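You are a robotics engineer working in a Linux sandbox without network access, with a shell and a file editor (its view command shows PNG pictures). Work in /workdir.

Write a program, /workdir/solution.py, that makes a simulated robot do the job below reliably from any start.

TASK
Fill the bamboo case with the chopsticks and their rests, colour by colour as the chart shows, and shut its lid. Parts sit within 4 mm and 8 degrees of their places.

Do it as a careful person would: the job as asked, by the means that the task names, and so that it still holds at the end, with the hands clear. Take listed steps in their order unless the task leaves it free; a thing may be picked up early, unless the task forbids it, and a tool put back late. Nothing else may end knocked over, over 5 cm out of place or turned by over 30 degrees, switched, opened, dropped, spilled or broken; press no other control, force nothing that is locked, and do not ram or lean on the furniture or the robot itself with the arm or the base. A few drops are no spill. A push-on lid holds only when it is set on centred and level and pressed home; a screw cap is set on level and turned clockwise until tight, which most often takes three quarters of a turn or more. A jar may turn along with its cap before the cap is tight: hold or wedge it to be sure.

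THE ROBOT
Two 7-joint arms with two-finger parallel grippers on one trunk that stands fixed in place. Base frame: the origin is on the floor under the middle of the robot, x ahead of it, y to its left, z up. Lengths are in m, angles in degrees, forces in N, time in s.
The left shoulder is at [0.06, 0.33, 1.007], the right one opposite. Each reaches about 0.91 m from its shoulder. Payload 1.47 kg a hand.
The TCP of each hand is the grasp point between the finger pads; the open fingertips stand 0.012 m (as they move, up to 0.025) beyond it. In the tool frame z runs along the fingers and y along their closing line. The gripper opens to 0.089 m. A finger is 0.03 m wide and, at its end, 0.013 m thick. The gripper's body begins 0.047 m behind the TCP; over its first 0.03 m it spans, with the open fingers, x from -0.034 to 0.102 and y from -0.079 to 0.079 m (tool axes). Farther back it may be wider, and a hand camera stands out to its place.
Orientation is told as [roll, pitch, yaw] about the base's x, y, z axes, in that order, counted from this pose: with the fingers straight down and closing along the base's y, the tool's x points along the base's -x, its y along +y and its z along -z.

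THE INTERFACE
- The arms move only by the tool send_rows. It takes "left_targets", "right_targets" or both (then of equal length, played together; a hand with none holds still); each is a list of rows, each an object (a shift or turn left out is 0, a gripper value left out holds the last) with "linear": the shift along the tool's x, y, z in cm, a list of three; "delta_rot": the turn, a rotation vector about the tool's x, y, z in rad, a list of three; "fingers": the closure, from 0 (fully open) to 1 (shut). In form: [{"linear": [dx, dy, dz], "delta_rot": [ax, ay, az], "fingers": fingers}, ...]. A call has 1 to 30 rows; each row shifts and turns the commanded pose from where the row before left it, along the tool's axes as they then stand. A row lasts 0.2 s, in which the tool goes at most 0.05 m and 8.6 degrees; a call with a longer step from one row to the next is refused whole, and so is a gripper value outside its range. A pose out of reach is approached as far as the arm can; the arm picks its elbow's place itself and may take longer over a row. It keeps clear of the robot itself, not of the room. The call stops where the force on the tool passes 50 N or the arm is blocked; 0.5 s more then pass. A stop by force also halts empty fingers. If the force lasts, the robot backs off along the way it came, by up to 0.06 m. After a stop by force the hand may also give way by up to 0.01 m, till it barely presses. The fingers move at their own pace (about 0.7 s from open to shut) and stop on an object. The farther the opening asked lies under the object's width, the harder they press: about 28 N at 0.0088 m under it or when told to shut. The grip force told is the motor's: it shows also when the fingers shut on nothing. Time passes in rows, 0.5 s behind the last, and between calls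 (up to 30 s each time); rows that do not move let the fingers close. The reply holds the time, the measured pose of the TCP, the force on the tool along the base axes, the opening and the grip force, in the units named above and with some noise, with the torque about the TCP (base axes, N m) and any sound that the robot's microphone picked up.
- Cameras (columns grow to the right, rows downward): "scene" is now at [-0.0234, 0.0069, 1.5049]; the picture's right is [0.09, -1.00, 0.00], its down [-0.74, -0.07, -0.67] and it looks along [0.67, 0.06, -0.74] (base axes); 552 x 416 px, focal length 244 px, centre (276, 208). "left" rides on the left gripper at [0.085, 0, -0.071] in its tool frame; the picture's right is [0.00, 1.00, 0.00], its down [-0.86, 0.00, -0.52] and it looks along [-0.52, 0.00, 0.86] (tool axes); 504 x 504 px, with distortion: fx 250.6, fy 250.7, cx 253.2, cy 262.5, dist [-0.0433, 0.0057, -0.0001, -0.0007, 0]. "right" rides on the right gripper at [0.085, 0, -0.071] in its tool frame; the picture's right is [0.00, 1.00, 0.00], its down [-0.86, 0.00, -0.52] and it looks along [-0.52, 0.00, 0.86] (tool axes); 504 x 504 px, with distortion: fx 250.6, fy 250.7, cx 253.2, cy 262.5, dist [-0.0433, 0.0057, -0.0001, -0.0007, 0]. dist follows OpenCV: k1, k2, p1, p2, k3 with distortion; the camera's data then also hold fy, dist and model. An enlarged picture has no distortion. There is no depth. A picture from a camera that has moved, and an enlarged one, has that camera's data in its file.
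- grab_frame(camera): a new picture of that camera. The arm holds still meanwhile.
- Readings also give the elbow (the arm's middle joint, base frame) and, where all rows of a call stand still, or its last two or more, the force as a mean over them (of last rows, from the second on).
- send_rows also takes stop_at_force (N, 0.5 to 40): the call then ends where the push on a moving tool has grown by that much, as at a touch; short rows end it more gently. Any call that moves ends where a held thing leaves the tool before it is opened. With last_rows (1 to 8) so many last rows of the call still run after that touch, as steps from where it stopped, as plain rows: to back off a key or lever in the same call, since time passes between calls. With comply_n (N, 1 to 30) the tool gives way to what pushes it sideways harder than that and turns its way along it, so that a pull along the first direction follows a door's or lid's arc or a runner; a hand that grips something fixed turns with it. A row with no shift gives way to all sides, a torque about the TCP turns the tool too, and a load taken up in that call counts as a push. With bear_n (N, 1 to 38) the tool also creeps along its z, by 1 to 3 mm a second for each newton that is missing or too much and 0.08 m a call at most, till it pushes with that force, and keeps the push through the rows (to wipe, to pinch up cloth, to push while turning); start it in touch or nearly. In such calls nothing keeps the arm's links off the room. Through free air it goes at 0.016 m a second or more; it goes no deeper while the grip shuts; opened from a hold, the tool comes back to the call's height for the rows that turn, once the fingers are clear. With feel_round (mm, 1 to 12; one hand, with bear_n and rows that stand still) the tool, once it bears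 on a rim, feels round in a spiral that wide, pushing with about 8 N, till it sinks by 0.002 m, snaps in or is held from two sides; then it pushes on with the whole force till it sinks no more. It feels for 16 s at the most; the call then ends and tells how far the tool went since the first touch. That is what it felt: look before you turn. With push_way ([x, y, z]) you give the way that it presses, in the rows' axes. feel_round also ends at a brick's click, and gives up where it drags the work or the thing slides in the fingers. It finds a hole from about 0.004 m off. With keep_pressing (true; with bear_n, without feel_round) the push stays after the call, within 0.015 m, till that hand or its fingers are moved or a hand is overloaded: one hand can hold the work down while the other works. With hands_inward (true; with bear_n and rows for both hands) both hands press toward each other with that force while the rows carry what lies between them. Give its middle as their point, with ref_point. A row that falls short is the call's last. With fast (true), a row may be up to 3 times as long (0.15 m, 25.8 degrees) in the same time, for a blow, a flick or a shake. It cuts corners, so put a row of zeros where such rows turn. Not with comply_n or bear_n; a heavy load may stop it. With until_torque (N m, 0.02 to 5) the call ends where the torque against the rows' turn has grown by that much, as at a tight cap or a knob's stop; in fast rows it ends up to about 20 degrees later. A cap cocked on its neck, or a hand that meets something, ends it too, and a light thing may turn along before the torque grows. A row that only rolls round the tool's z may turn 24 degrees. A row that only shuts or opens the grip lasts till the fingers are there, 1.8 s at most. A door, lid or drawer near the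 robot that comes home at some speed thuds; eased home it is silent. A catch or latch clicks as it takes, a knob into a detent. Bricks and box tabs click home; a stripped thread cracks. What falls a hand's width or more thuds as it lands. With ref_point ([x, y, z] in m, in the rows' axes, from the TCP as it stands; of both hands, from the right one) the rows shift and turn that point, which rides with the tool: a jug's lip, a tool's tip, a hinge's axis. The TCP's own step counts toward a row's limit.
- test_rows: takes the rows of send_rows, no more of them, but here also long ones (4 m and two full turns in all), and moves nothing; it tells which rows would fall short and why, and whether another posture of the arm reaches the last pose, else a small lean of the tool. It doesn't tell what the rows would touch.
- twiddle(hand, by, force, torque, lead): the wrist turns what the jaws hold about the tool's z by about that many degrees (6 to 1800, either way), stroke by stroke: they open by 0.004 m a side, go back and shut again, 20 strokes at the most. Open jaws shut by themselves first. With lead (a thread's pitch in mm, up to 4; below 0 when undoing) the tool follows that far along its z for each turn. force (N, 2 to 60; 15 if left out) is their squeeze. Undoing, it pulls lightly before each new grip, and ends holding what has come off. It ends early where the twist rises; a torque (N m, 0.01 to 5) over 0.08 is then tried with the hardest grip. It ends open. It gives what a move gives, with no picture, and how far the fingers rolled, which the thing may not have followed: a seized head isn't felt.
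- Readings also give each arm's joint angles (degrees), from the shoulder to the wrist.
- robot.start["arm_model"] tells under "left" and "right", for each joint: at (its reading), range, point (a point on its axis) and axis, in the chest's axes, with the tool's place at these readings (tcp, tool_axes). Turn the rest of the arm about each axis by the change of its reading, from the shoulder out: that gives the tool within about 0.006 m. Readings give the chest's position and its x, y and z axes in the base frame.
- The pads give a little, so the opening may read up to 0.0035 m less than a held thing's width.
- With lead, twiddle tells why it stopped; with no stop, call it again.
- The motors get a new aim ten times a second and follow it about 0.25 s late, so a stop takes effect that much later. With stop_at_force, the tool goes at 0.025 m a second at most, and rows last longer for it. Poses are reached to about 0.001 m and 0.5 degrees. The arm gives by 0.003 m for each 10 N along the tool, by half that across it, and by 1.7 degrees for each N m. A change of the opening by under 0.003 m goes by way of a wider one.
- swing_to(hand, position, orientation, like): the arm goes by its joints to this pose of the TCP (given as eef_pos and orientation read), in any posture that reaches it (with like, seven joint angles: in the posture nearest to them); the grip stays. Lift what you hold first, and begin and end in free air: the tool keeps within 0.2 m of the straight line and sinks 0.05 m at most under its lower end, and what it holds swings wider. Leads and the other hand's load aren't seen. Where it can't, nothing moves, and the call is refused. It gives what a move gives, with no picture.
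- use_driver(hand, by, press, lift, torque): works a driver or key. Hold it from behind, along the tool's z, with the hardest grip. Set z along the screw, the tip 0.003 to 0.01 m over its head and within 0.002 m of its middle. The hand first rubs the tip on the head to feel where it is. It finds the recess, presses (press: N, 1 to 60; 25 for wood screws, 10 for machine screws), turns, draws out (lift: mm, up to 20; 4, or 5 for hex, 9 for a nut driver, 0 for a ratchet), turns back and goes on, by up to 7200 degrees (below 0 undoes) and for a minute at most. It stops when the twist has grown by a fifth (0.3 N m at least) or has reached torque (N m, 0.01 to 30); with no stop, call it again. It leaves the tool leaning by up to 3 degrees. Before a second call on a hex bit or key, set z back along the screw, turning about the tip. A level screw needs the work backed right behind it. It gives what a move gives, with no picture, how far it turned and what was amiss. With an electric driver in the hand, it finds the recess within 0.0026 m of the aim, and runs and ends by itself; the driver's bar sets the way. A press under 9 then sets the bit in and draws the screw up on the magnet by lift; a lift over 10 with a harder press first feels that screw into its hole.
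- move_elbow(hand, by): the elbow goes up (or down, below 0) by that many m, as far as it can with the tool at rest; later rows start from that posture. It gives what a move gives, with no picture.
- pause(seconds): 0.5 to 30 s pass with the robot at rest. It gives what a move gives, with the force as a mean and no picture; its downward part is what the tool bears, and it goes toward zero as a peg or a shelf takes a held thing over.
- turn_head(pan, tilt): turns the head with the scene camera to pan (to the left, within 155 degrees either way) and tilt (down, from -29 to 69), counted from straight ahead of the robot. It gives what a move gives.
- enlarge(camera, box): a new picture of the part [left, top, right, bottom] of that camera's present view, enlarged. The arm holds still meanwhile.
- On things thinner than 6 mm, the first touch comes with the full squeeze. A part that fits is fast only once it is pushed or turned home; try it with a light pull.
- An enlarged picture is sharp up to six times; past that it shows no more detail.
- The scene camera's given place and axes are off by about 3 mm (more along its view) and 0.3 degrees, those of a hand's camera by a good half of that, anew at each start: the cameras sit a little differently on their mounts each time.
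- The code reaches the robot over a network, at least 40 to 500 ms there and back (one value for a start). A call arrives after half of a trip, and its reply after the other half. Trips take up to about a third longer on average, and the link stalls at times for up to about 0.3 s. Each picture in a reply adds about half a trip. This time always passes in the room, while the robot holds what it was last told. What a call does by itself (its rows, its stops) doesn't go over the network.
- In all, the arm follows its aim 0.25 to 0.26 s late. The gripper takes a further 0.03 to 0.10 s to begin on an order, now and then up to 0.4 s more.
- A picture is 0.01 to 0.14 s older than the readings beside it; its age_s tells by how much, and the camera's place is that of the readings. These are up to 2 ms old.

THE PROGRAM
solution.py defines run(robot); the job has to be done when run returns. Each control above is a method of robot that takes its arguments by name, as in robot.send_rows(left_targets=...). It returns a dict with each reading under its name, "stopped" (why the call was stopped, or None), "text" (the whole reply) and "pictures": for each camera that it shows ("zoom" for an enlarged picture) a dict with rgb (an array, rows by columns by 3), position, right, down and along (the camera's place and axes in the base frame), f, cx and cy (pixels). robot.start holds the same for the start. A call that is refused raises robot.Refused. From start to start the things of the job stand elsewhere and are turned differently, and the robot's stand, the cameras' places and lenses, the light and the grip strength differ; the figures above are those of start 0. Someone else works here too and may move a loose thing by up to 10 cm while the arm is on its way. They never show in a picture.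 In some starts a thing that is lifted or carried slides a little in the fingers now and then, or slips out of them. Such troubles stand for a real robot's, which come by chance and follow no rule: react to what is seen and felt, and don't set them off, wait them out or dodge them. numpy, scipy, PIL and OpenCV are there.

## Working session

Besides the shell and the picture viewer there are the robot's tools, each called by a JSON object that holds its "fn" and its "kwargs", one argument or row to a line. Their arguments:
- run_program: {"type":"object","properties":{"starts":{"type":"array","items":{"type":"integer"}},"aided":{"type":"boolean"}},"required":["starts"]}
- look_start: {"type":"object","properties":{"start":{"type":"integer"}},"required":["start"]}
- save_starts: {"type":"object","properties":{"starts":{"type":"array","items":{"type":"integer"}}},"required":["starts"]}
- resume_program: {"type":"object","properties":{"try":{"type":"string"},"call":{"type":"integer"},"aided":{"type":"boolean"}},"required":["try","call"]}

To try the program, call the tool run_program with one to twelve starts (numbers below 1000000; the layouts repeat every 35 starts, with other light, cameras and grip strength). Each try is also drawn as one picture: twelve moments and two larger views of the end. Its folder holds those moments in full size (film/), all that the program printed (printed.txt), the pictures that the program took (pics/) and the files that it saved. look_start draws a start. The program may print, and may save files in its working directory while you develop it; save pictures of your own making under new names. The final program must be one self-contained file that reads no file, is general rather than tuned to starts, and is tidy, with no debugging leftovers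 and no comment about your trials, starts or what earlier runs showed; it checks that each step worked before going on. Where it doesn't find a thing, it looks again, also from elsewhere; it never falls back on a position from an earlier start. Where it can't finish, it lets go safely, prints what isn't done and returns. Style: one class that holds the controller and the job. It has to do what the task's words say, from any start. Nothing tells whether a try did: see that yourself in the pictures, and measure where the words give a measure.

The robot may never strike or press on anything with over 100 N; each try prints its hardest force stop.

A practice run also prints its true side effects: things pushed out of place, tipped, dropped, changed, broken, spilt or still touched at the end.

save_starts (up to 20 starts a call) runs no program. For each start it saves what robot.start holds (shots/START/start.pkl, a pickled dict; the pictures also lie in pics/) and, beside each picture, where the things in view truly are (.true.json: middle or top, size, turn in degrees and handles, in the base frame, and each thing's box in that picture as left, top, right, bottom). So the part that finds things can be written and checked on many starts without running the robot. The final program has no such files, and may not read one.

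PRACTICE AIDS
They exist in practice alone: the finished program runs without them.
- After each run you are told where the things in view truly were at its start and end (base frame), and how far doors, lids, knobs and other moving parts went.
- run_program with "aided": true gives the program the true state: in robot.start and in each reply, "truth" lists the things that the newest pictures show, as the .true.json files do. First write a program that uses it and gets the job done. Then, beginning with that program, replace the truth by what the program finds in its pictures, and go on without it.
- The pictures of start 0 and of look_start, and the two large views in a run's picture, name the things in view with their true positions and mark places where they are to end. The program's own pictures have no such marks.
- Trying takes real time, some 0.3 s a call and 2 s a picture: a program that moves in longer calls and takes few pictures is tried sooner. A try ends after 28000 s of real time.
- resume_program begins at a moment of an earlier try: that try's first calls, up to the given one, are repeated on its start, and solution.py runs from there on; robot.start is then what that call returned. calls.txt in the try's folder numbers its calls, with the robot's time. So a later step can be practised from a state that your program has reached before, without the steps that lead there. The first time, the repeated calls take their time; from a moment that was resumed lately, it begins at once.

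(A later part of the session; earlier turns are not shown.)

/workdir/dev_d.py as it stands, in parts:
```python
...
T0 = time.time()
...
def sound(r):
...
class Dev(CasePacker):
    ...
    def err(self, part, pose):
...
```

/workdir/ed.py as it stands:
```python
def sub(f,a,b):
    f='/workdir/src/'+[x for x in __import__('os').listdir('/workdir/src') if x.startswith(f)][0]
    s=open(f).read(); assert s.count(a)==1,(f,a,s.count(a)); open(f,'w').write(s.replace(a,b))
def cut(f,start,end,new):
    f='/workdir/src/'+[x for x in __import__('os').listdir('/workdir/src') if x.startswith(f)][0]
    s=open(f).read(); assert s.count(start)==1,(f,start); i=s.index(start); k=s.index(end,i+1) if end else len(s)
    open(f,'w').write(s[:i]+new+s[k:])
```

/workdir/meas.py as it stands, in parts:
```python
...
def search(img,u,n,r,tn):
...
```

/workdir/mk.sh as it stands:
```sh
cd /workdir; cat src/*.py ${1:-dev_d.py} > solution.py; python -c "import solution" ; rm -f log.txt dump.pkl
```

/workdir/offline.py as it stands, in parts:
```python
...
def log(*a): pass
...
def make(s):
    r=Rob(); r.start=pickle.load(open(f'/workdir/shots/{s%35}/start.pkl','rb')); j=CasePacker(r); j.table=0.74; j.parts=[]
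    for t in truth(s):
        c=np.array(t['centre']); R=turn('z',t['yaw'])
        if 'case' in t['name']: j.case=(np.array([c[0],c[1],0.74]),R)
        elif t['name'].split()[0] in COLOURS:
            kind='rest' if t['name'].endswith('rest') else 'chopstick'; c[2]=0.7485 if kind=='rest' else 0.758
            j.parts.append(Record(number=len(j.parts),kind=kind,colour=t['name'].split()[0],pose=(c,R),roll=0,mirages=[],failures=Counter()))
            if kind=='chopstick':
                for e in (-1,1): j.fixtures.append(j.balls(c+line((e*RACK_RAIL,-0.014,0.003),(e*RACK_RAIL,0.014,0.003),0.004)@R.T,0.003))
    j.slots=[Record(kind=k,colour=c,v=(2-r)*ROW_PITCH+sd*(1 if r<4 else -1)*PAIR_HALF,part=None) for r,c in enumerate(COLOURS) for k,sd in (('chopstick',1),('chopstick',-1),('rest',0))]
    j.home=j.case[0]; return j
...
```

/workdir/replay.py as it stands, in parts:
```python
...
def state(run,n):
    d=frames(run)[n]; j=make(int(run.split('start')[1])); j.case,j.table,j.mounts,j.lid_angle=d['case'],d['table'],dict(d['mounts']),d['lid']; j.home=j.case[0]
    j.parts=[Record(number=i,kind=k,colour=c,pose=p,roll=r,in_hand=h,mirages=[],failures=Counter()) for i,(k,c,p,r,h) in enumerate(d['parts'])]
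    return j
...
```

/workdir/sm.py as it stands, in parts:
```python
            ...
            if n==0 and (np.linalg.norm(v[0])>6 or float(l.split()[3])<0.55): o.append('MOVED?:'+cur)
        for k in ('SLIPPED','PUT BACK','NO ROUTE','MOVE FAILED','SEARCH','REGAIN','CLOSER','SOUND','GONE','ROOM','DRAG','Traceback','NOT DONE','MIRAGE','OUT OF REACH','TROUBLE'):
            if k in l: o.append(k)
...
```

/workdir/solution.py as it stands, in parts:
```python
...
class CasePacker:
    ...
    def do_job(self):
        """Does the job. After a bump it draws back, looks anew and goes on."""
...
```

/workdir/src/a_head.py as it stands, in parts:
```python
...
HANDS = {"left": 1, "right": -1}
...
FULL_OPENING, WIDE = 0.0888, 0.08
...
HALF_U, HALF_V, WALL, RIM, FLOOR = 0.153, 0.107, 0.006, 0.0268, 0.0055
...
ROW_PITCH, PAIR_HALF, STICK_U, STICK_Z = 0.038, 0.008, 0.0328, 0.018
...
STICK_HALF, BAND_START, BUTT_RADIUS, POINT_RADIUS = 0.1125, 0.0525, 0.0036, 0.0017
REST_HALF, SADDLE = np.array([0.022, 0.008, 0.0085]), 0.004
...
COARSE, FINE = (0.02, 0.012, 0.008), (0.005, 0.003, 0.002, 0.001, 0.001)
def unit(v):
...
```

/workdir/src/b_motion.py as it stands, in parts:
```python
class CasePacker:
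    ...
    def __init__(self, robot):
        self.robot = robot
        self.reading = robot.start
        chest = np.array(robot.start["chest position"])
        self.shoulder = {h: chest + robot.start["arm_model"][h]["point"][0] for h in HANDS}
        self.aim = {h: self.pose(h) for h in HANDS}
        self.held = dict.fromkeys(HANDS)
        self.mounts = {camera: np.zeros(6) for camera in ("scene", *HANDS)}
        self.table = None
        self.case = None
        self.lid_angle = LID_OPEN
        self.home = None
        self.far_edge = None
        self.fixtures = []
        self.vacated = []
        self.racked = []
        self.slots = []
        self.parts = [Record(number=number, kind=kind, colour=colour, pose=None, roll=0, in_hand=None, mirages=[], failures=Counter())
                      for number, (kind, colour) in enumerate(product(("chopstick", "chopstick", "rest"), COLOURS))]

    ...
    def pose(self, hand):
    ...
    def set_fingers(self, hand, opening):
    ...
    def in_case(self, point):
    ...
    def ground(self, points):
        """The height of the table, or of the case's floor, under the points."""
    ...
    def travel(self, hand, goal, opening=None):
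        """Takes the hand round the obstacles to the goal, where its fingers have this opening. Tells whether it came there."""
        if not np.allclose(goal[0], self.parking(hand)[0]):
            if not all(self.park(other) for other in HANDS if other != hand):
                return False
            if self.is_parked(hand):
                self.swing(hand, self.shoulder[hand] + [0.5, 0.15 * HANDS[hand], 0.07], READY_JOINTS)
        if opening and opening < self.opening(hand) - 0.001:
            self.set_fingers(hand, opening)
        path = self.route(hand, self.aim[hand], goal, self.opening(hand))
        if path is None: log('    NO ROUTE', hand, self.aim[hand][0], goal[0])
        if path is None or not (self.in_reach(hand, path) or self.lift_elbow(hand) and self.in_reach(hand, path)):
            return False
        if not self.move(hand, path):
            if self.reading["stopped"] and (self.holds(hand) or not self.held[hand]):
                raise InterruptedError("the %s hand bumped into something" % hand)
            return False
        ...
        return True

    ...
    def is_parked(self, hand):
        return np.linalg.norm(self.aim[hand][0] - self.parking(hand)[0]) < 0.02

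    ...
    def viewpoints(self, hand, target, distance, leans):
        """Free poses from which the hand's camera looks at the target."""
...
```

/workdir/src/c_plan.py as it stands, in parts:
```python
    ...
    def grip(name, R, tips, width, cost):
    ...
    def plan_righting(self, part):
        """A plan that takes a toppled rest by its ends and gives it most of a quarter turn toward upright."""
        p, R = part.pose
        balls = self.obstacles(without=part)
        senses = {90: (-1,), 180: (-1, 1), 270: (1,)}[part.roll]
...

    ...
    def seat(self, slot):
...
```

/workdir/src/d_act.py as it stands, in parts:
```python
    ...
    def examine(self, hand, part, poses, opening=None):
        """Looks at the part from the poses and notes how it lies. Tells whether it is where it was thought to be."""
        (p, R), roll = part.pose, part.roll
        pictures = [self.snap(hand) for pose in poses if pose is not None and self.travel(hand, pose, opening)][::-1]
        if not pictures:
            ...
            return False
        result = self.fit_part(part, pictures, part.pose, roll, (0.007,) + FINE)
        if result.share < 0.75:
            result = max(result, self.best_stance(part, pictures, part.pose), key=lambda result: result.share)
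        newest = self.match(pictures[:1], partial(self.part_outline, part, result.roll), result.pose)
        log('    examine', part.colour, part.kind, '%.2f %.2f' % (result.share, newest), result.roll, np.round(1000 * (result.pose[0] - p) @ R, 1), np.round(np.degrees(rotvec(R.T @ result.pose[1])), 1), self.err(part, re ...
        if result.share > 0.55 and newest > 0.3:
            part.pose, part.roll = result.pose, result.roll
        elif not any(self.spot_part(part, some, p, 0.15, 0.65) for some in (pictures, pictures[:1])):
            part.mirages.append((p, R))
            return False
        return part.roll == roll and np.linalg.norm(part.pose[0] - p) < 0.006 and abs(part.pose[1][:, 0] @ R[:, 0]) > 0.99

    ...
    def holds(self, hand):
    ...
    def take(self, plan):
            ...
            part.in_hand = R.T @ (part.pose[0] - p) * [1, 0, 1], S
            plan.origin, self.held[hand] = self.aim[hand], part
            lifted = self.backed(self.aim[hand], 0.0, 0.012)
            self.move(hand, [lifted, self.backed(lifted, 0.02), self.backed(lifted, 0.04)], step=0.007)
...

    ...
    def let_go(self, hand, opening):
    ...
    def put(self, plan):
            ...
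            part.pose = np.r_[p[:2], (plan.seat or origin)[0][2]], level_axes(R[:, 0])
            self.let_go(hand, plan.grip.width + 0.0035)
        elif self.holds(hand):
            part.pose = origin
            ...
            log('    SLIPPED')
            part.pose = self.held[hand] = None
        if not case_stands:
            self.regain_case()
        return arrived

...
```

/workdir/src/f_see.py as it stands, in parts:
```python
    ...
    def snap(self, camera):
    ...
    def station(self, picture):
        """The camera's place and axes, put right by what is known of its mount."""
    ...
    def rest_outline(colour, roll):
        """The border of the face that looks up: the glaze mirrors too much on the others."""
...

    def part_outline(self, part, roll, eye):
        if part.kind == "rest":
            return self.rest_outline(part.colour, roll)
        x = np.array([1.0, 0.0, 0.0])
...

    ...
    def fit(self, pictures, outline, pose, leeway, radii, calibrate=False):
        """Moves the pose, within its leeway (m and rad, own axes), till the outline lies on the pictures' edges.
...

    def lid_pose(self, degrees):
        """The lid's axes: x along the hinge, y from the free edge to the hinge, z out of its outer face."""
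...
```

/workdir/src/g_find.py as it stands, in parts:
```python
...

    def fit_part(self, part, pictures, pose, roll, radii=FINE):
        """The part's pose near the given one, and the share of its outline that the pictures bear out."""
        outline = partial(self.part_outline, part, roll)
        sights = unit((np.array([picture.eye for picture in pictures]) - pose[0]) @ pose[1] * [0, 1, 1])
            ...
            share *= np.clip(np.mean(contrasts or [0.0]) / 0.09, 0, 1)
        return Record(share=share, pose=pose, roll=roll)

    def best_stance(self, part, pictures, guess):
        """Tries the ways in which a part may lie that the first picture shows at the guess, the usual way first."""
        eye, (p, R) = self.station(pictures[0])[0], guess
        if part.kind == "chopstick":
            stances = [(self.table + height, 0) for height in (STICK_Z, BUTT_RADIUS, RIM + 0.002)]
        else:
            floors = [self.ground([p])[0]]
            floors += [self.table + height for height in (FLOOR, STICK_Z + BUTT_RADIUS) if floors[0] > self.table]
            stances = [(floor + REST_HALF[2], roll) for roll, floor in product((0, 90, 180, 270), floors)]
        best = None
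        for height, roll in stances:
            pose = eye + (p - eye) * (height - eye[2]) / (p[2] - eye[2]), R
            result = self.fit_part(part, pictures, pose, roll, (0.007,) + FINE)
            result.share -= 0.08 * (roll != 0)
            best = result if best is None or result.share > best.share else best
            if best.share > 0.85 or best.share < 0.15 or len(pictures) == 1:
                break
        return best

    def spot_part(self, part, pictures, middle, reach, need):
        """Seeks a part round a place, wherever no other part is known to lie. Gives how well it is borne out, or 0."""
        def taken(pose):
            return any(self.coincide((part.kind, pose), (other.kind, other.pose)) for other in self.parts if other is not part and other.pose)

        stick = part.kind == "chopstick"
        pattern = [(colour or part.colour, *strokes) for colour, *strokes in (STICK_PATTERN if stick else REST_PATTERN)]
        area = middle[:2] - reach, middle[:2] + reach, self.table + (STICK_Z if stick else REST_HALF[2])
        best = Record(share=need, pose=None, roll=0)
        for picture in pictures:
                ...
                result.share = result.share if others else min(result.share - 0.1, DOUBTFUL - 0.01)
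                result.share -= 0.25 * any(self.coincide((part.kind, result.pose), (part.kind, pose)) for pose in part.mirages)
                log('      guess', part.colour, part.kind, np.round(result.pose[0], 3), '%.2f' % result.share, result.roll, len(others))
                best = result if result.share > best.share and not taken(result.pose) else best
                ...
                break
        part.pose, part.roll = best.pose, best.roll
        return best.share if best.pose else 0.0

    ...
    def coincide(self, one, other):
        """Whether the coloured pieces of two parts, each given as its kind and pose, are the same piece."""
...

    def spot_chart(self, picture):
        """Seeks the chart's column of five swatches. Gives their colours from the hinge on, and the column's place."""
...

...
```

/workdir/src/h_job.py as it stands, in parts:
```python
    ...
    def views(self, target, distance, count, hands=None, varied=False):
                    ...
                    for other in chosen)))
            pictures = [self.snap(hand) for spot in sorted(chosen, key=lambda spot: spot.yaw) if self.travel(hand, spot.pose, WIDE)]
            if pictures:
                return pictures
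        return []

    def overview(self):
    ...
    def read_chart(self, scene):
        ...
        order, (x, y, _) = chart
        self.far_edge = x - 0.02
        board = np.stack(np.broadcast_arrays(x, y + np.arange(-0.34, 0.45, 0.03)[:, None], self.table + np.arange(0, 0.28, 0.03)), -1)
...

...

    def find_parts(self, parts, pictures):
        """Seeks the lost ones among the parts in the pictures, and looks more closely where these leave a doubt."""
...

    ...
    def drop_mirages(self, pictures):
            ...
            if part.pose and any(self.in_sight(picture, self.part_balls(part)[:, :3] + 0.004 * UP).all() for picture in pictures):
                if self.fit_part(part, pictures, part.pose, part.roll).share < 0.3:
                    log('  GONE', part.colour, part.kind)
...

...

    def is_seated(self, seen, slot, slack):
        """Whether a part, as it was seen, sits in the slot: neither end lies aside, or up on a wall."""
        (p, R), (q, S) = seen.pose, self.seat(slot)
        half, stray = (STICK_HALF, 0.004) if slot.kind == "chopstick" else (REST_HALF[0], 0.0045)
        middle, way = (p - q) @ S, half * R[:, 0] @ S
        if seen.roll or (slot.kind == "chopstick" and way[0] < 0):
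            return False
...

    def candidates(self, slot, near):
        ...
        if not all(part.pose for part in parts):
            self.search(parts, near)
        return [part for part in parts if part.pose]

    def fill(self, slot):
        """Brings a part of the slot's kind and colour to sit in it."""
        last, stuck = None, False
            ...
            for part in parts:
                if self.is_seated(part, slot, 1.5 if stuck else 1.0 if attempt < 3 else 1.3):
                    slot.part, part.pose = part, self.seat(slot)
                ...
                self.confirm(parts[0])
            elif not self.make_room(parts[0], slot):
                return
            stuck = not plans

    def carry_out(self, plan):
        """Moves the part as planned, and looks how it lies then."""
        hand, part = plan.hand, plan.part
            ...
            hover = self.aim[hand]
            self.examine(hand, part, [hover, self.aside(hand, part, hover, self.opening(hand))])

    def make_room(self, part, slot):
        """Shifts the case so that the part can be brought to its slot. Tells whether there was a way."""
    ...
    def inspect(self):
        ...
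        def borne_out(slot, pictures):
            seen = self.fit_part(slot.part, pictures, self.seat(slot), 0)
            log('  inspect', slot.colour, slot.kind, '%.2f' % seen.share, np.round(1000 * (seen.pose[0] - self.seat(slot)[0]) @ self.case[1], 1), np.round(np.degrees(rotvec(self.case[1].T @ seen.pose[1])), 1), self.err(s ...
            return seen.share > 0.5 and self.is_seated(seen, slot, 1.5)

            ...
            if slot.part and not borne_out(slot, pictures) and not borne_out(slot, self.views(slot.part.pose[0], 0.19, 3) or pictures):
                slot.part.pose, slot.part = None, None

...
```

```bash
cd /workdir && for r in runs/02[12]_*; do awk -v r=$r '/CLOSER/{c=1;next} c&&/swung|elbow/{next} c{ if($0!~/#/) print r, NR, substr($0,1,120); c=0}' $r/log.txt; done; echo; grep -v 'guess' runs/022_start1100/log.txt | awk '/^red chopstick/{f=1} f' | head -60 | cut -c1-250
```

```text
runs/021_start1058 417   MIRAGE blue chopstick [0.74982622 0.34926154 0.75785509]
runs/021_start1058 455   MIRAGE blue chopstick [0.74970038 0.34920478 0.75791482]
runs/021_start1058 469   MIRAGE blue chopstick [0.74970038 0.34920478 0.75791482]
runs/021_start1058 555   MIRAGE blue chopstick [0.74984556 0.34940568 0.75804398]
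runs/021_start1058 593   MIRAGE blue chopstick [0.7503246  0.34899034 0.7572512 ]
runs/021_start1058 607   MIRAGE blue chopstick [0.7503246  0.34899034 0.7572512 ]
runs/021_start1058 691   MIRAGE blue chopstick [0.7496099  0.34950413 0.75857662]
runs/021_start1058 705   MIRAGE blue chopstick [0.7496099  0.34950413 0.75857662]
runs/021_start1058 883   MIRAGE blue chopstick [0.750414   0.34864876 0.75679278]
runs/021_start1058 897   MIRAGE blue chopstick [0.750414   0.34864876 0.75679278]
runs/022_start1102 135   known black chopstick [0.851 0.37  0.757] 0 TRUE-est [ -62.9 -209.1    0.5] yaw -83.8 tilt 0 z [0.754, 0.761]
runs/022_start1102 519   ROOM None
runs/022_start1102 710   ROOM None
runs/022_start1102 884   ROOM None
runs/022_start1103 175   known black chopstick [0.828 0.179 0.758] 0 TRUE-est [-124.6 -178.8    0.2] yaw -89.5 tilt 0 z [0.754, 0.761]
runs/022_start1103 419   ROOM None
runs/022_start1103 457   ROOM None
runs/022_start1103 480   ROOM None

red chopstick 0.084 left cost 1.3 (180, 0.0) pitch 0 rolls 0 14 direct clock 119.4 497 droop 0.001
      #12
      #13
    examine red chopstick 0.94 0.94 0 [-0.5 -0.4  1.3] [-0.   0.2 -0.1] TRUE-est [ 0.1 -0.7 -0.5] yaw -0.1 tilt 0 z [0.754, 0.761]
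    creep [ 0.6 -0.9  1.1] [0.0, -0.4, 1.2] False
    gripped 0.0061 of 0.0060 [-0.1, 0.2, 0.3]
    lifted 0.0061 [0.2, -0.4, 0.6]
    SLIPPED
  SEARCH [('red', 'chopstick')] [0.6758 0.1253 0.8093]
    MOVE FAILED left stopped in row 1 (left hand): the held thing left the tool; the commanded pose is now the measured one [ 40.4 -92.9 -79.6] 35.5 [14.5, 36.8, 5.7, 96.3, -14.6, 34.8, -59.3] [0.9, 1.0, 0.7]
TROUBLE the left hand bumped into something
    REGAIN CASE
    case [0. 0. 0.] 0.01 0.93
    lid 120.0 1.00
    swung [-10.3, 8.9, -7.0, 88.1, 1.1, 83.0, -17.4] -0.001 None
      #14
      #15
    case [ 0.2 -0.3  0. ] 0.07 0.90
    lid 120.0 1.00
  SEARCH [('red', 'chopstick')] [0.59625219 0.15769941 0.739766  ]
      #16
      #17
  known red chopstick [0.683 0.164 0.757] 0 TRUE-est [ 1.2 -0.7  4.9] yaw 1.0 tilt 45 z [0.753, 0.771]
red chopstick 0.084 right cost 8.1 (0, 0.0) pitch -10 rolls 27 21 direct clock 198.3 612 droop 0.000
    swung [-9.8, 8.8, -7.9, 88.2, 1.3, 83.1, -17.7] -0.002 None
      #18
      #19
    case [-0.1 -0.2  0. ] 0.02 0.90
    examine red chopstick 0.76 0.73 0 [ 0.3 -1.   4.4] [-0.   3.8  0.6] TRUE-est [0.8 0.3 0.5] yaw 0.4 tilt 45 z [0.753, 0.771]
    creep [ 0.5 -0.4  0.7] [-1.6, -0.9, 1.3] False
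    gripped 0.0064 of 0.0060 [0.2, -0.3, -0.3]
    lifted 0.0064 [-1.0, -0.1, 0.0]
      #20
    case [ 0.1  0.  -0. ] 0.05 1.00
    creep [-0.  1. -0.] [-0.2, 0.4, 0.4] False
    lowered [1.3 0.5 0.2] [0.2, -0.3, -0.1] False
      #21
      #22
    case [ 0.2  0.1 -0. ] 0.16 0.83
    examine red chopstick 1.00 1.00 0 [-0.3  1.6 -1.2] [ 0.  -0.5  0.4] TRUE-est [ 1.  -0.7  1.4] yaw -0.1 tilt 45 z [0.753, 0.763]
  SEATED
red chopstick 0.068 right cost 2.6 (0, 0.0) pitch 0 rolls 0 28 direct clock 251.5 689 droop 0.003
      #23
      #24
    examine red chopstick 1.00 1.00 0 [0.1 0.5 0.4] [-0.   1.  -0.2] TRUE-est [0.3 1.  0.5] yaw -0.1 tilt 0 z [0.754, 0.761]
    creep [ 0.3  0.6 -0.4] [-0.1, 0.6, 0.2] False
    gripped 0.0059 of 0.0060 [1.0, -2.6, -0.7]
    lifted 0.0059 [0.2, 0.2, -0.8]
      #25
    case [-0.1  0.2  0. ] 0.01 0.89
    creep [ 0.2 -0.1  0.5] [0.6, 0.9, 0.2] False
    lowered [ 1.2  0.5 -0.3] [-0.1, -0.5, 0.0] False
      #26
      #27
    case [0.1 0.3 0. ] 0.15 0.96
    examine red chopstick 1.00 1.00 0 [ 0.   1.9 -0.1] [-0.   0.1  0.5] TRUE-est [ 1.6 -0.3  0.4] yaw -0.3 tilt 0 z [0.754, 0.761]
  SEATED
red rest 0.076 left cost 6.8 (0, 0.0) pitch 0 rolls 0 8 direct clock 294.0 747 droop 0.005
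    swung [-8.3, 8.5, -9.3, 88.5, 1.2, 82.9, -17.7] -0.002 None
      #28
```

```bash
cd /workdir && grep -v 'guess\|#' runs/022_start1099/log.txt | awk '/^red rest/{f=1} f' | grep -v 'case \|swung' | cut -c1-200 | awk '/^(red|green|blue|black) rest/{p=1} /chopstick/{p=0} p' | head -90
```

```text
red rest 0.076 left cost 6.9 (0, 0.0) pitch 10 rolls 0 8 direct clock 406.7 1113 droop 0.003
    examine red rest 1.00 1.00 0 [ 0.6 -0.  -0.2] [-0.   0.  -0.1] TRUE-est [-0.7 -0.  -0.1] yaw 0.1 tilt 0 z [0.74, 0.757]
    creep [-0.1  0.2 -1.3] [0.3, -0.1, -1.0] False
    gripped 0.0000 of 0.0160 [-0.1, -0.9, 1.2]
red rest 0.076 left cost 8.4 (0, 0.0) pitch 10 rolls 0 8 direct clock 435.6 1140 droop 0.001
    examine red rest 0.00 0.00 0 [0. 0. 0.] [0. 0. 0.] TRUE-est [-59.1  23.2  -0.1] yaw 0.1 tilt 0 z [0.74, 0.757]
red rest 0.076 left cost 9.9 (0, 0.0) pitch 10 rolls 0 8 direct clock 451.1 1160 droop 0.004
    examine red rest 1.00 1.00 0 [-0.7 -0.1  0.6] [-0.  -0.   0.4] TRUE-est [ 1.8  0.5 -0.8] yaw -0.2 tilt 0 z [0.74, 0.757]
    creep [ 0.8  0.1 -1.3] [-0.3, -0.9, -0.2] False
    gripped 0.0161 of 0.0160 [-0.1, -0.3, 0.2]
    lifted 0.0161 [-0.6, 0.0, -0.7]
    creep [0.8 1.2 2.1] [-0.8, 1.3, -0.5] True
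    creep [0.  0.1 5.1] [-0.1, -0.3, 0.1] True
    creep [ 0.4 -0.   0.4] [0.0, 0.0, -0.1] False
    examine red rest 0.91 0.82 0 [ 1.4  1.2 -0.5] [-0.   0.   1.4] TRUE-est [ 0.2 -0.2  0. ] yaw -0.9 tilt 0 z [0.745, 0.762]
  SEATED
green rest 0.000 left cost 0.0 (0, 0.0) pitch 0 rolls 0 0 direct clock 706.8 1492 droop 0.001
    examine green rest 0.71 0.91 180 [ 1.1  0.8 -1. ] [0.  0.  1.8] TRUE-est [-1.6 -0.3  0.9] yaw -1.4 tilt 0 z [0.74, 0.757]
green rest 0.000 left cost 9.0 ends pitch 0 rolls 0 0 STOPOVER clock 724.7 1510 droop 0.008
    examine green rest 0.82 0.91 180 [-1.2 -2.5 -0.3] [ 0.  0. -2.] TRUE-est [-0.5  2.1  1.2] yaw 0.6 tilt 0 z [0.74, 0.757]
    creep [ 0.1 -0.2  0.8] [-0.5, 0.1, -0.3] False
    gripped 0.0438 of 0.0440 [0.0, 0.4, -0.2]
    lifted 0.0438 [0.2, 0.3, -0.4]
    creep [-0.4 -0.   0.6] [-0.1, -0.3, 0.8] False
    examine green rest 0.83 0.97 270 [0.2 3.5 0.6] [ 0.  -0.   1.5] TRUE-est [-0.6 -0.6  0.6] yaw -0.8 tilt 90 z [0.74, 0.756]
green rest 0.000 left cost 9.0 ends pitch 0 rolls 0 0 STOPOVER clock 763.1 1552 droop 0.152
    examine green rest 0.91 0.85 270 [ 0.3 -0.3 -0.6] [ 0.  -0.  -0.3] TRUE-est [-0.9 -0.3  1.2] yaw -0.5 tilt 90 z [0.74, 0.756]
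    creep [ 0.4 -0.5  0.5] [0.0, -0.3, -0.1] False
    gripped 0.0438 of 0.0440 [0.3, -0.8, 0.3]
    lifted 0.0438 [-0.9, -0.2, 0.6]
    creep [ 0.2 -0.7 -0.5] [-0.2, -0.1, -0.2] False
    examine green rest 0.94 0.94 270 [ 0.1 -0.6  0.1] [0.  0.  2.1] TRUE-est [-0.9 -1.3  1.1] yaw -0.9 tilt 0 z [0.74, 0.757]
green rest 0.000 left cost 9.0 ends pitch 0 rolls 0 0 STOPOVER clock 803.1 1593 droop 0.002
    examine green rest 0.90 1.00 0 [-0.1 -2.3  0.6] [ 0.   0.  -0.3] TRUE-est [-0.7  1.   0.6] yaw -0.6 tilt 0 z [0.74, 0.757]
green rest 0.000 left cost 0.0 (180, 0.0) pitch 0 rolls 0 0 direct clock 823.3 1609 droop 0.001
    examine green rest 0.78 1.00 0 [-1.3  0.8 -0. ] [ 0.  -0.  -0.5] TRUE-est [0.5 0.3 0.6] yaw -0.1 tilt 0 z [0.74, 0.757]
    creep [ 0.2 -0.9  0. ] [0.2, 0.3, 0.6] False
    gripped 0.0161 of 0.0160 [0.6, -0.5, 1.0]
    lifted 0.0161 [-0.3, 1.0, 0.1]
    creep [ 0.   0.7 -0.8] [-0.7, 0.8, -0.6] False
    examine green rest 1.00 1.00 0 [ 0.5  0.8 -0.4] [-0.  -0.  -0.1] TRUE-est [ 0.2 -0.8 -0.1] yaw 0.4 tilt 0 z [0.745, 0.762]
  SEATED
blue rest -0.038 left cost 0.4 (0, 0.0) pitch 0 rolls 0 0 direct clock 941.9 1824 droop 0.001
    examine blue rest 0.91 0.82 0 [-0.6  0.5  0.2] [-0.   0.  -0.8] TRUE-est [ 0.7 -0.8  0.4] yaw -0.5 tilt 0 z [0.74, 0.757]
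    creep [-1.   0.6 -0.7] [0.1, -0.3, 0.1] False
    gripped 0.0162 of 0.0160 [0.2, 0.2, 0.0]
    lifted 0.0162 [-1.3, 0.4, -0.9]
    creep [-0.3  0.   4.8] [0.4, 1.2, 0.0] True
    creep [0.5 0.1 9.5] [-0.5, 1.5, 0.3] True
    creep [-0.6  0.6  4.8] [0.5, -0.6, -0.2] True
    examine blue rest 1.00 1.00 0 [-0.3 -0.5  0.1] [-0.   0.   0.5] TRUE-est [ 0.6 -0.1 -0.6] yaw -0.9 tilt 0 z [0.745, 0.762]
  SEATED
black rest -0.076 left cost 9.0 ends pitch 0 rolls 0 0 STOPOVER clock 1064.4 1958 droop 0.001
    examine black rest 0.82 1.00 0 [ 0.5 -2.3 -1.1] [ 0.  -0.   2.4] TRUE-est [-1.1  1.4  1.1] yaw -0.1 tilt 0 z [0.74, 0.757]
black rest -0.076 left cost 0.3 (0, 0.0) pitch 0 rolls 0 0 direct clock 1074.2 1968 droop 0.007
    examine black rest 0.88 1.00 0 [0.4 0.7 0.3] [ 0.  0. -0.] TRUE-est [-1.6  0.8  0.8] yaw -0.1 tilt 0 z [0.74, 0.757]
    creep [-0.7 -0.3 -0.4] [0.7, 1.2, 0.5] False
    gripped 0.0160 of 0.0160 [-1.3, 0.0, -0.7]
    lifted 0.016 [-0.3, 0.0, 0.1]
    creep [ 0.1 -0.6 -0.2] [-0.3, -0.6, -0.1] False
    examine black rest 0.99 1.00 0 [-1.5 -0.1  0. ] [-0.  0. -0.] TRUE-est [ 0.6 -0.  -0.5] yaw -0.4 tilt 0 z [0.745, 0.762]
  SEATED
```

```bash
cd /workdir && cat > /tmp/e4.py <<'EOF'
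import sys; sys.path.insert(0,'/workdir')
from ed import *
# ---- the chart's drawings are no parts
sub('h','self.far_edge = x - 0.02','self.far_edge = x - 0.06')
sub('g','''        def taken(pose):
            return any(self.coincide((part.kind, pose), (other.kind, other.pose)) for other in self.parts if other is not part and other.pose)
''','''        def taken(pose):
            others = [(other.kind, other.pose) for other in self.parts if other is not part and other.pose]
            return pose[0][0] > self.far_edge or any(self.coincide((part.kind, pose), other) for other in others)
''')
sub('g','"""Seeks a part round a place, wherever no other part is known to lie. Gives how well it is borne out, or 0."""',
 '"""Seeks a part round a place, but neither on the chart nor where another part lies. Gives how well it is borne out, or 0."""')
sub('g','''result.share -= 0.25 * any(self.coincide((part.kind, result.pose), (part.kind, pose)) for pose in part.mirages)''',
 '''result.share -= 0.25 * self.is_mirage(part, result.pose)''')
sub('g','''    def spot_chart(self''','''    def is_mirage(self, part, pose):
        """Whether the part was once thought to lie so, to no avail."""
        return any(self.coincide((part.kind, pose), (part.kind, mirage)) for mirage in part.mirages)

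    def spot_chart(self''')
# ---- roll
sub('b','roll=0, in_hand=None,','roll=0, shaken=False, in_hand=None,') if 'in_hand=None' in open('/workdir/src/b_motion.py').read() else sub('a','roll=0, in_hand=None,','roll=0, shaken=False, in_hand=None,')
sub('f','def part_outline(self, part, roll, eye):','def part_outline(self, part, eye):')
sub('f','return self.rest_outline(part.colour, roll)','return self.rest_outline(part.colour, part.roll)')
sub('f','''    def lid_pose(self''','''    def snugness(self, picture, outline, pose):
        """A finer measure than the match: how closely the picture's edges follow the outline where it fits best."""
        edges = self.edges(picture, outline, self.fit([picture], outline, pose, (0.01, 0.01, 0, 0, 0, 0.3), FINE), 0.002)
        return np.nansum(1 / (1 + (edges.miss / np.linalg.norm(edges.gradient, axis=1) / 0.0004) ** 2)) / max(len(edges.miss), 16)

    def lid_pose(self''')
sub('g','def fit_part(self, part, pictures, pose, roll, radii=FINE):','def fit_part(self, part, pictures, pose, radii=FINE):')
sub('g','outline = partial(self.part_outline, part, roll)','outline = partial(self.part_outline, part)')
sub('g','return Record(share=share, pose=pose, roll=roll)','return Record(share=share, pose=pose)')
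cut('g','    def best_stance','    def spot_part','''    def best_stance(self, part, pictures, guess):
        """Tries the heights at which a part may lie that the first picture shows at the guess, the usual one first."""
        eye, (p, R) = self.station(pictures[0])[0], guess
        if part.kind == "chopstick":
            heights = self.table + np.array([STICK_Z, BUTT_RADIUS, RIM + 0.002])
        else:
            floors = [self.table + height for height in (FLOOR, STICK_Z + BUTT_RADIUS) if self.in_case(p)]
            heights = np.array([self.ground([p])[0], *floors]) + REST_HALF[2]
        best = None
        for height in heights:
            result = self.fit_part(part, pictures, (eye + (p - eye) * (height - eye[2]) / (p[2] - eye[2]), R), (0.007,) + FINE)
            best = result if best is None or result.share > best.share else best
            if best.share > 0.85 or best.share < 0.15 or len(pictures) == 1:
                break
        return best

''')
sub('g','best = Record(share=need, pose=None, roll=0)','best = Record(share=need, pose=None)')
sub('g',"'%.2f' % result.share, result.roll, len(others))","'%.2f' % result.share, len(others))")
sub('g','        part.pose, part.roll = best.pose, best.roll\n','        part.pose = best.pose\n')
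sub('d','(p, R), roll = part.pose, part.roll\n','p, R = part.pose\n')
sub('d','self.fit_part(part, pictures, part.pose, roll, (0.007,) + FINE)','self.fit_part(part, pictures, part.pose, (0.007,) + FINE)')
sub('d','partial(self.part_outline, part, result.roll)','partial(self.part_outline, part)')
sub('d',"newest), result.roll,","newest), part.roll,")
sub('d','            part.pose, part.roll = result.pose, result.roll\n','            part.pose = result.pose\n')
sub('d','return part.roll == roll and np.linalg','return np.linalg')
sub('d','''            plan.origin, self.held[hand] = self.aim[hand], part
''','''            plan.origin, self.held[hand], part.shaken = self.aim[hand], part, True
''')
sub('d','''            self.let_go(hand, plan.grip.width + 0.0035)
''','''            part.shaken = bool(part.roll) or not self.holds(hand)
            self.let_go(hand, plan.grip.width + 0.0035)
''')
sub('d','''            part.pose = self.held[hand] = None
''','''            part.pose = self.held[hand] = None
            self.set_fingers(hand, plan.pick.opening)
''')
sub('b','''if self.reading["stopped"] and (self.holds(hand) or not self.held[hand]):''','''if self.reading["stopped"] and "left the tool" not in self.reading["stopped"]:''')
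sub('h','''            pictures = [self.snap(hand) for spot in sorted(chosen, key=lambda spot: spot.yaw) if self.travel(hand, spot.pose, WIDE)]
            if pictures:
                return pictures
        return []
''','''            pictures = self.shoot(hand, chosen)
            if pictures:
                return pictures
        return []

    def shoot(self, hand, spots):
        return [self.snap(hand) for spot in sorted(spots, key=lambda spot: spot.yaw) if self.travel(hand, spot.pose, WIDE)]
''')
sub('h','''    def find_parts(self''','''    def judge_roll(self, part):
        """Notes which way up a rest lies. That shows in the bow of its long edges, seen aslant from both sides."""
        def slant(spot):
            return unit(spot.eye - p) @ R[:, 1]

        (p, R), scores = part.pose, {}
        spots = {hand: self.viewpoints(hand, p, 0.17, (30, 45)) for hand in HANDS}
        hand = max(HANDS, key=lambda hand: np.ptp([0] + [slant(spot) for spot in spots[hand]]) - np.linalg.norm(self.shoulder[hand] - p))
        pictures = self.shoot(hand, [max(spots[hand], key=lambda spot: side * slant(spot) - abs(spot.yaw - 180) / 2000)
                                     for side in (-1, 1) if spots[hand]])
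        for part.roll in 0, 90, 180, 270:
            scores[part.roll] = sum(self.snugness(picture, partial(self.part_outline, part), part.pose) for picture in pictures)
        part.roll, part.shaken = max(scores, key=lambda roll: scores[roll] + 0.06 * (roll == 0)), False
        log('    ROLL', part.colour, part.roll, np.round(list(scores.values()), 2), np.round([slant(picture) for picture in pictures], 2), self.in_case(p), self.err(part, part.pose))

    def find_parts(self''')
sub('h','self.fit_part(part, pictures, part.pose, part.roll).share','self.fit_part(part, pictures, part.pose).share')
sub('h','''    def is_seated(self, seen, slot, slack):
        """Whether a part, as it was seen, sits in the slot: neither end lies aside, or up on a wall."""
        (p, R), (q, S) = seen.pose, self.seat(slot)''','''    def is_seated(self, pose, slot, slack):
        """Whether a part at this pose sits in the slot: neither end lies aside, or up on a wall."""
        (p, R), (q, S) = pose, self.seat(slot)''')
sub('h','if seen.roll or (slot.kind == "chopstick" and way[0] < 0):','if slot.kind == "chopstick" and way[0] < 0:')
sub('h','''            self.search(parts, near)
        return''','''            self.search(parts, near)
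        for part in parts:
            if part.pose and part.shaken and part.kind == "rest":
                self.judge_roll(part)
        return''')
sub('h','if self.is_seated(part, slot, 1.5 if','if not part.roll and self.is_seated(part.pose, slot, 1.5 if')
sub('h','''            elif not self.make_room(parts[0], slot):
                return
''','''            elif not self.make_room(parts[0], slot):
                if self.is_mirage(parts[0], parts[0].pose):
                    return
                parts[0].mirages.append(parts[0].pose)
                parts[0].pose = None
''')
sub('h','''            self.examine(hand, part, [hover,''','''            part.shaken |= not self.examine(hand, part, [hover,''')
sub('h','self.fit_part(slot.part, pictures, self.seat(slot), 0)','self.fit_part(slot.part, pictures, self.seat(slot))')
sub('h','self.is_seated(seen, slot, 1.5)','self.is_seated(seen.pose, slot, 1.5)')
sub('h','slot.part.pose, slot.part = None, None','slot.part.pose, slot.part.shaken, slot.part = None, True, None')
EOF
cp -r src src_022; python /tmp/e4.py && sed -i 's/roll=r,in_hand=h/roll=r,shaken=False,in_hand=h/' replay.py && sed -i 's/pose=(c,R),roll=0,/pose=(c,R),roll=0,shaken=False,/' offline.py && sh mk.sh && grep -n 'roll' src/[dfgh]*.py | cut -c1-170; cat dev_e.py | head -50
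```

```text
src/d_act.py:17:        log('    examine', part.colour, part.kind, '%.2f %.2f' % (result.share, newest), part.roll, np.round(1000 * (result.pose[0] - p) @ R, 1), np.round
src/d_act.py:42:        hover = self.backed(self.hand_pose(part.pose, grip, plan.pick.roll), 0.05)
src/d_act.py:49:        pose = self.hand_pose(part.pose, grip, plan.pick.roll)
src/d_act.py:56:            S = R.T @ part.pose[1] @ turn("x", plan.pick.roll)
src/d_act.py:125:            R = R @ turn("x", drop.roll) @ part.in_hand[1].T
src/d_act.py:150:            part.shaken = bool(part.roll) or not self.holds(hand)
src/f_see.py:98:            for a, b, top in zip(corners, np.roll(corners, -1, 0), tops):
src/f_see.py:124:    def rest_outline(colour, roll):
src/f_see.py:128:        rims = [np.column_stack(np.broadcast_arrays(a * t, y, z)) @ turn("x", roll).T
src/f_see.py:137:            return self.rest_outline(part.colour, part.roll)
src/g_find.py:89:        for a, b in zip(hull, np.roll(hull, -1, 0)):
src/g_find.py:201:                return np.roll(view, (-round(rows * pitch), -round(rows * pitch * slant)), (0, 1))
src/h_job.py:96:    def judge_roll(self, part):
src/h_job.py:106:        for part.roll in 0, 90, 180, 270:
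src/h_job.py:107:            scores[part.roll] = sum(self.snugness(picture, partial(self.part_outline, part), part.pose) for picture in pictures)
src/h_job.py:108:        part.roll, part.shaken = max(scores, key=lambda roll: scores[roll] + 0.06 * (roll == 0)), False
src/h_job.py:109:        log('    ROLL', part.colour, part.roll, np.round(list(scores.values()), 2), np.round([slant(picture) for picture in pictures], 2), self.in_case(p
src/h_job.py:118:            if part.pose: log('  known', part.colour, part.kind, np.round(part.pose[0], 3), part.roll, self.err(part, part.pose))
src/h_job.py:194:                self.judge_roll(part)
src/h_job.py:203:                if not part.roll and self.is_seated(part.pose, slot, 1.5 if stuck else 1.0 if attempt < 3 else 1.3):
src/h_job.py:214:                plan = last; log(slot.colour, slot.kind, '%.3f' % slot.v, plan.hand, 'cost %.1f' % plan.cost, plan.grip.name, 'pitch %.0f' % np.degrees(n


import time
T0=time.time()
def log(*a): pass
def sound(r): return []
def run(robot):
    j=CasePacker(robot)
    j.unfold('left')
    p,R=j.aim['left']
    def show(path,step=0.04,deg=8):
        t=time.time(); r=robot.test_rows(left_targets=j.rows(j.aim['left'],path,step,deg)[:30])
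        print('%.1f'%(time.time()-t),{k:v for k,v in r.items() if k not in('pictures',) and not k.startswith(('left_','right_','chest','truth'))})
    show([(p+[0.2,-0.2,0],R)])
    show([(p+[0.9,0,0],R)])
    show([(p,turn('z',170)@R),(p,turn('z',340)@R)],1,50)
    show([(p+[-0.2,-0.5,0],R)])
    j.set_fingers('left',0.04)
    r=robot.send_rows(left_targets=[{"fingers":1-0.041/FULL_OPENING,"linear":[0.01,0,0]}]); print(r['left_grip_width'])
    r=robot.pause(seconds=2); print(r['left_grip_width'])
```

```bash
cd /workdir && python - <<'EOF'
from ed import *
sub('g','        part.pose = best.pose\n','        part.pose, part.shaken = best.pose, part.shaken or bool(part.roll)\n')
s=open('dev_d.py').read()
s=s[:s.index('def run(robot):')]+'''
class Faulty(Dev):
    armed = False
    def put(self, plan):
        if not hasattr(self, 'rng'):
            self.rng = np.random.default_rng(int(1e6 * self.case[0][0]) % 100000); self.dropped = 0
        self.armed = not plan.part.roll and self.dropped < 4 and self.rng.random() < (0.4 if plan.part.kind == 'rest' else 0.15)
        return super().put(plan)
    def move(self, hand, path, step=0.04, opening=None, touch=None):
        if not (self.armed and self.held[hand]):
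            return super().move(hand, path, step, opening, touch)
        self.armed = False; self.dropped += 1
        rows = self.rows(self.aim[hand], path, step, 8.0)
        k = int(self.rng.integers(len(rows)))
        rows[k]['fingers'] = 0.6
        rows = rows[:k + 3]
        for first in range(-(-len(rows) % 30), len(rows), 30):
            self.reading = self.robot.send_rows(**{hand + "_targets": rows[max(first, 0):first + 30]})
        log('    INJECTED at', k, np.round(self.pose(hand)[0], 3), sound(self.reading))
        self.set_fingers(hand, 0.0)
        self.aim[hand] = self.pose(hand)
        self.reading['stopped'] = 'the held thing left the tool'
        return False

def run(robot):
    np.set_printoptions(suppress=True, linewidth=250)
    try:
        Faulty(robot).do_job()
    except Exception:
        log(traceback.format_exc())
    log('END %.0f' % (time.time() - T0))
'''
open('dev_f.py','w').write(s)
EOF
sh mk.sh dev_f.py; sed -i "s/'OUT OF REACH','TROUBLE')/'OUT OF REACH','TROUBLE','INJECTED','ROLL')/" sm.py
python -m pyflakes solution.py 2>/dev/null | head; timeout 200 python t_plan.py 3 | tail -5
```

```text
3 19s l1 r3 l7 r1 l4 l0 r1 l4 l0 l1 r3 l0 r1 l3 l0
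```

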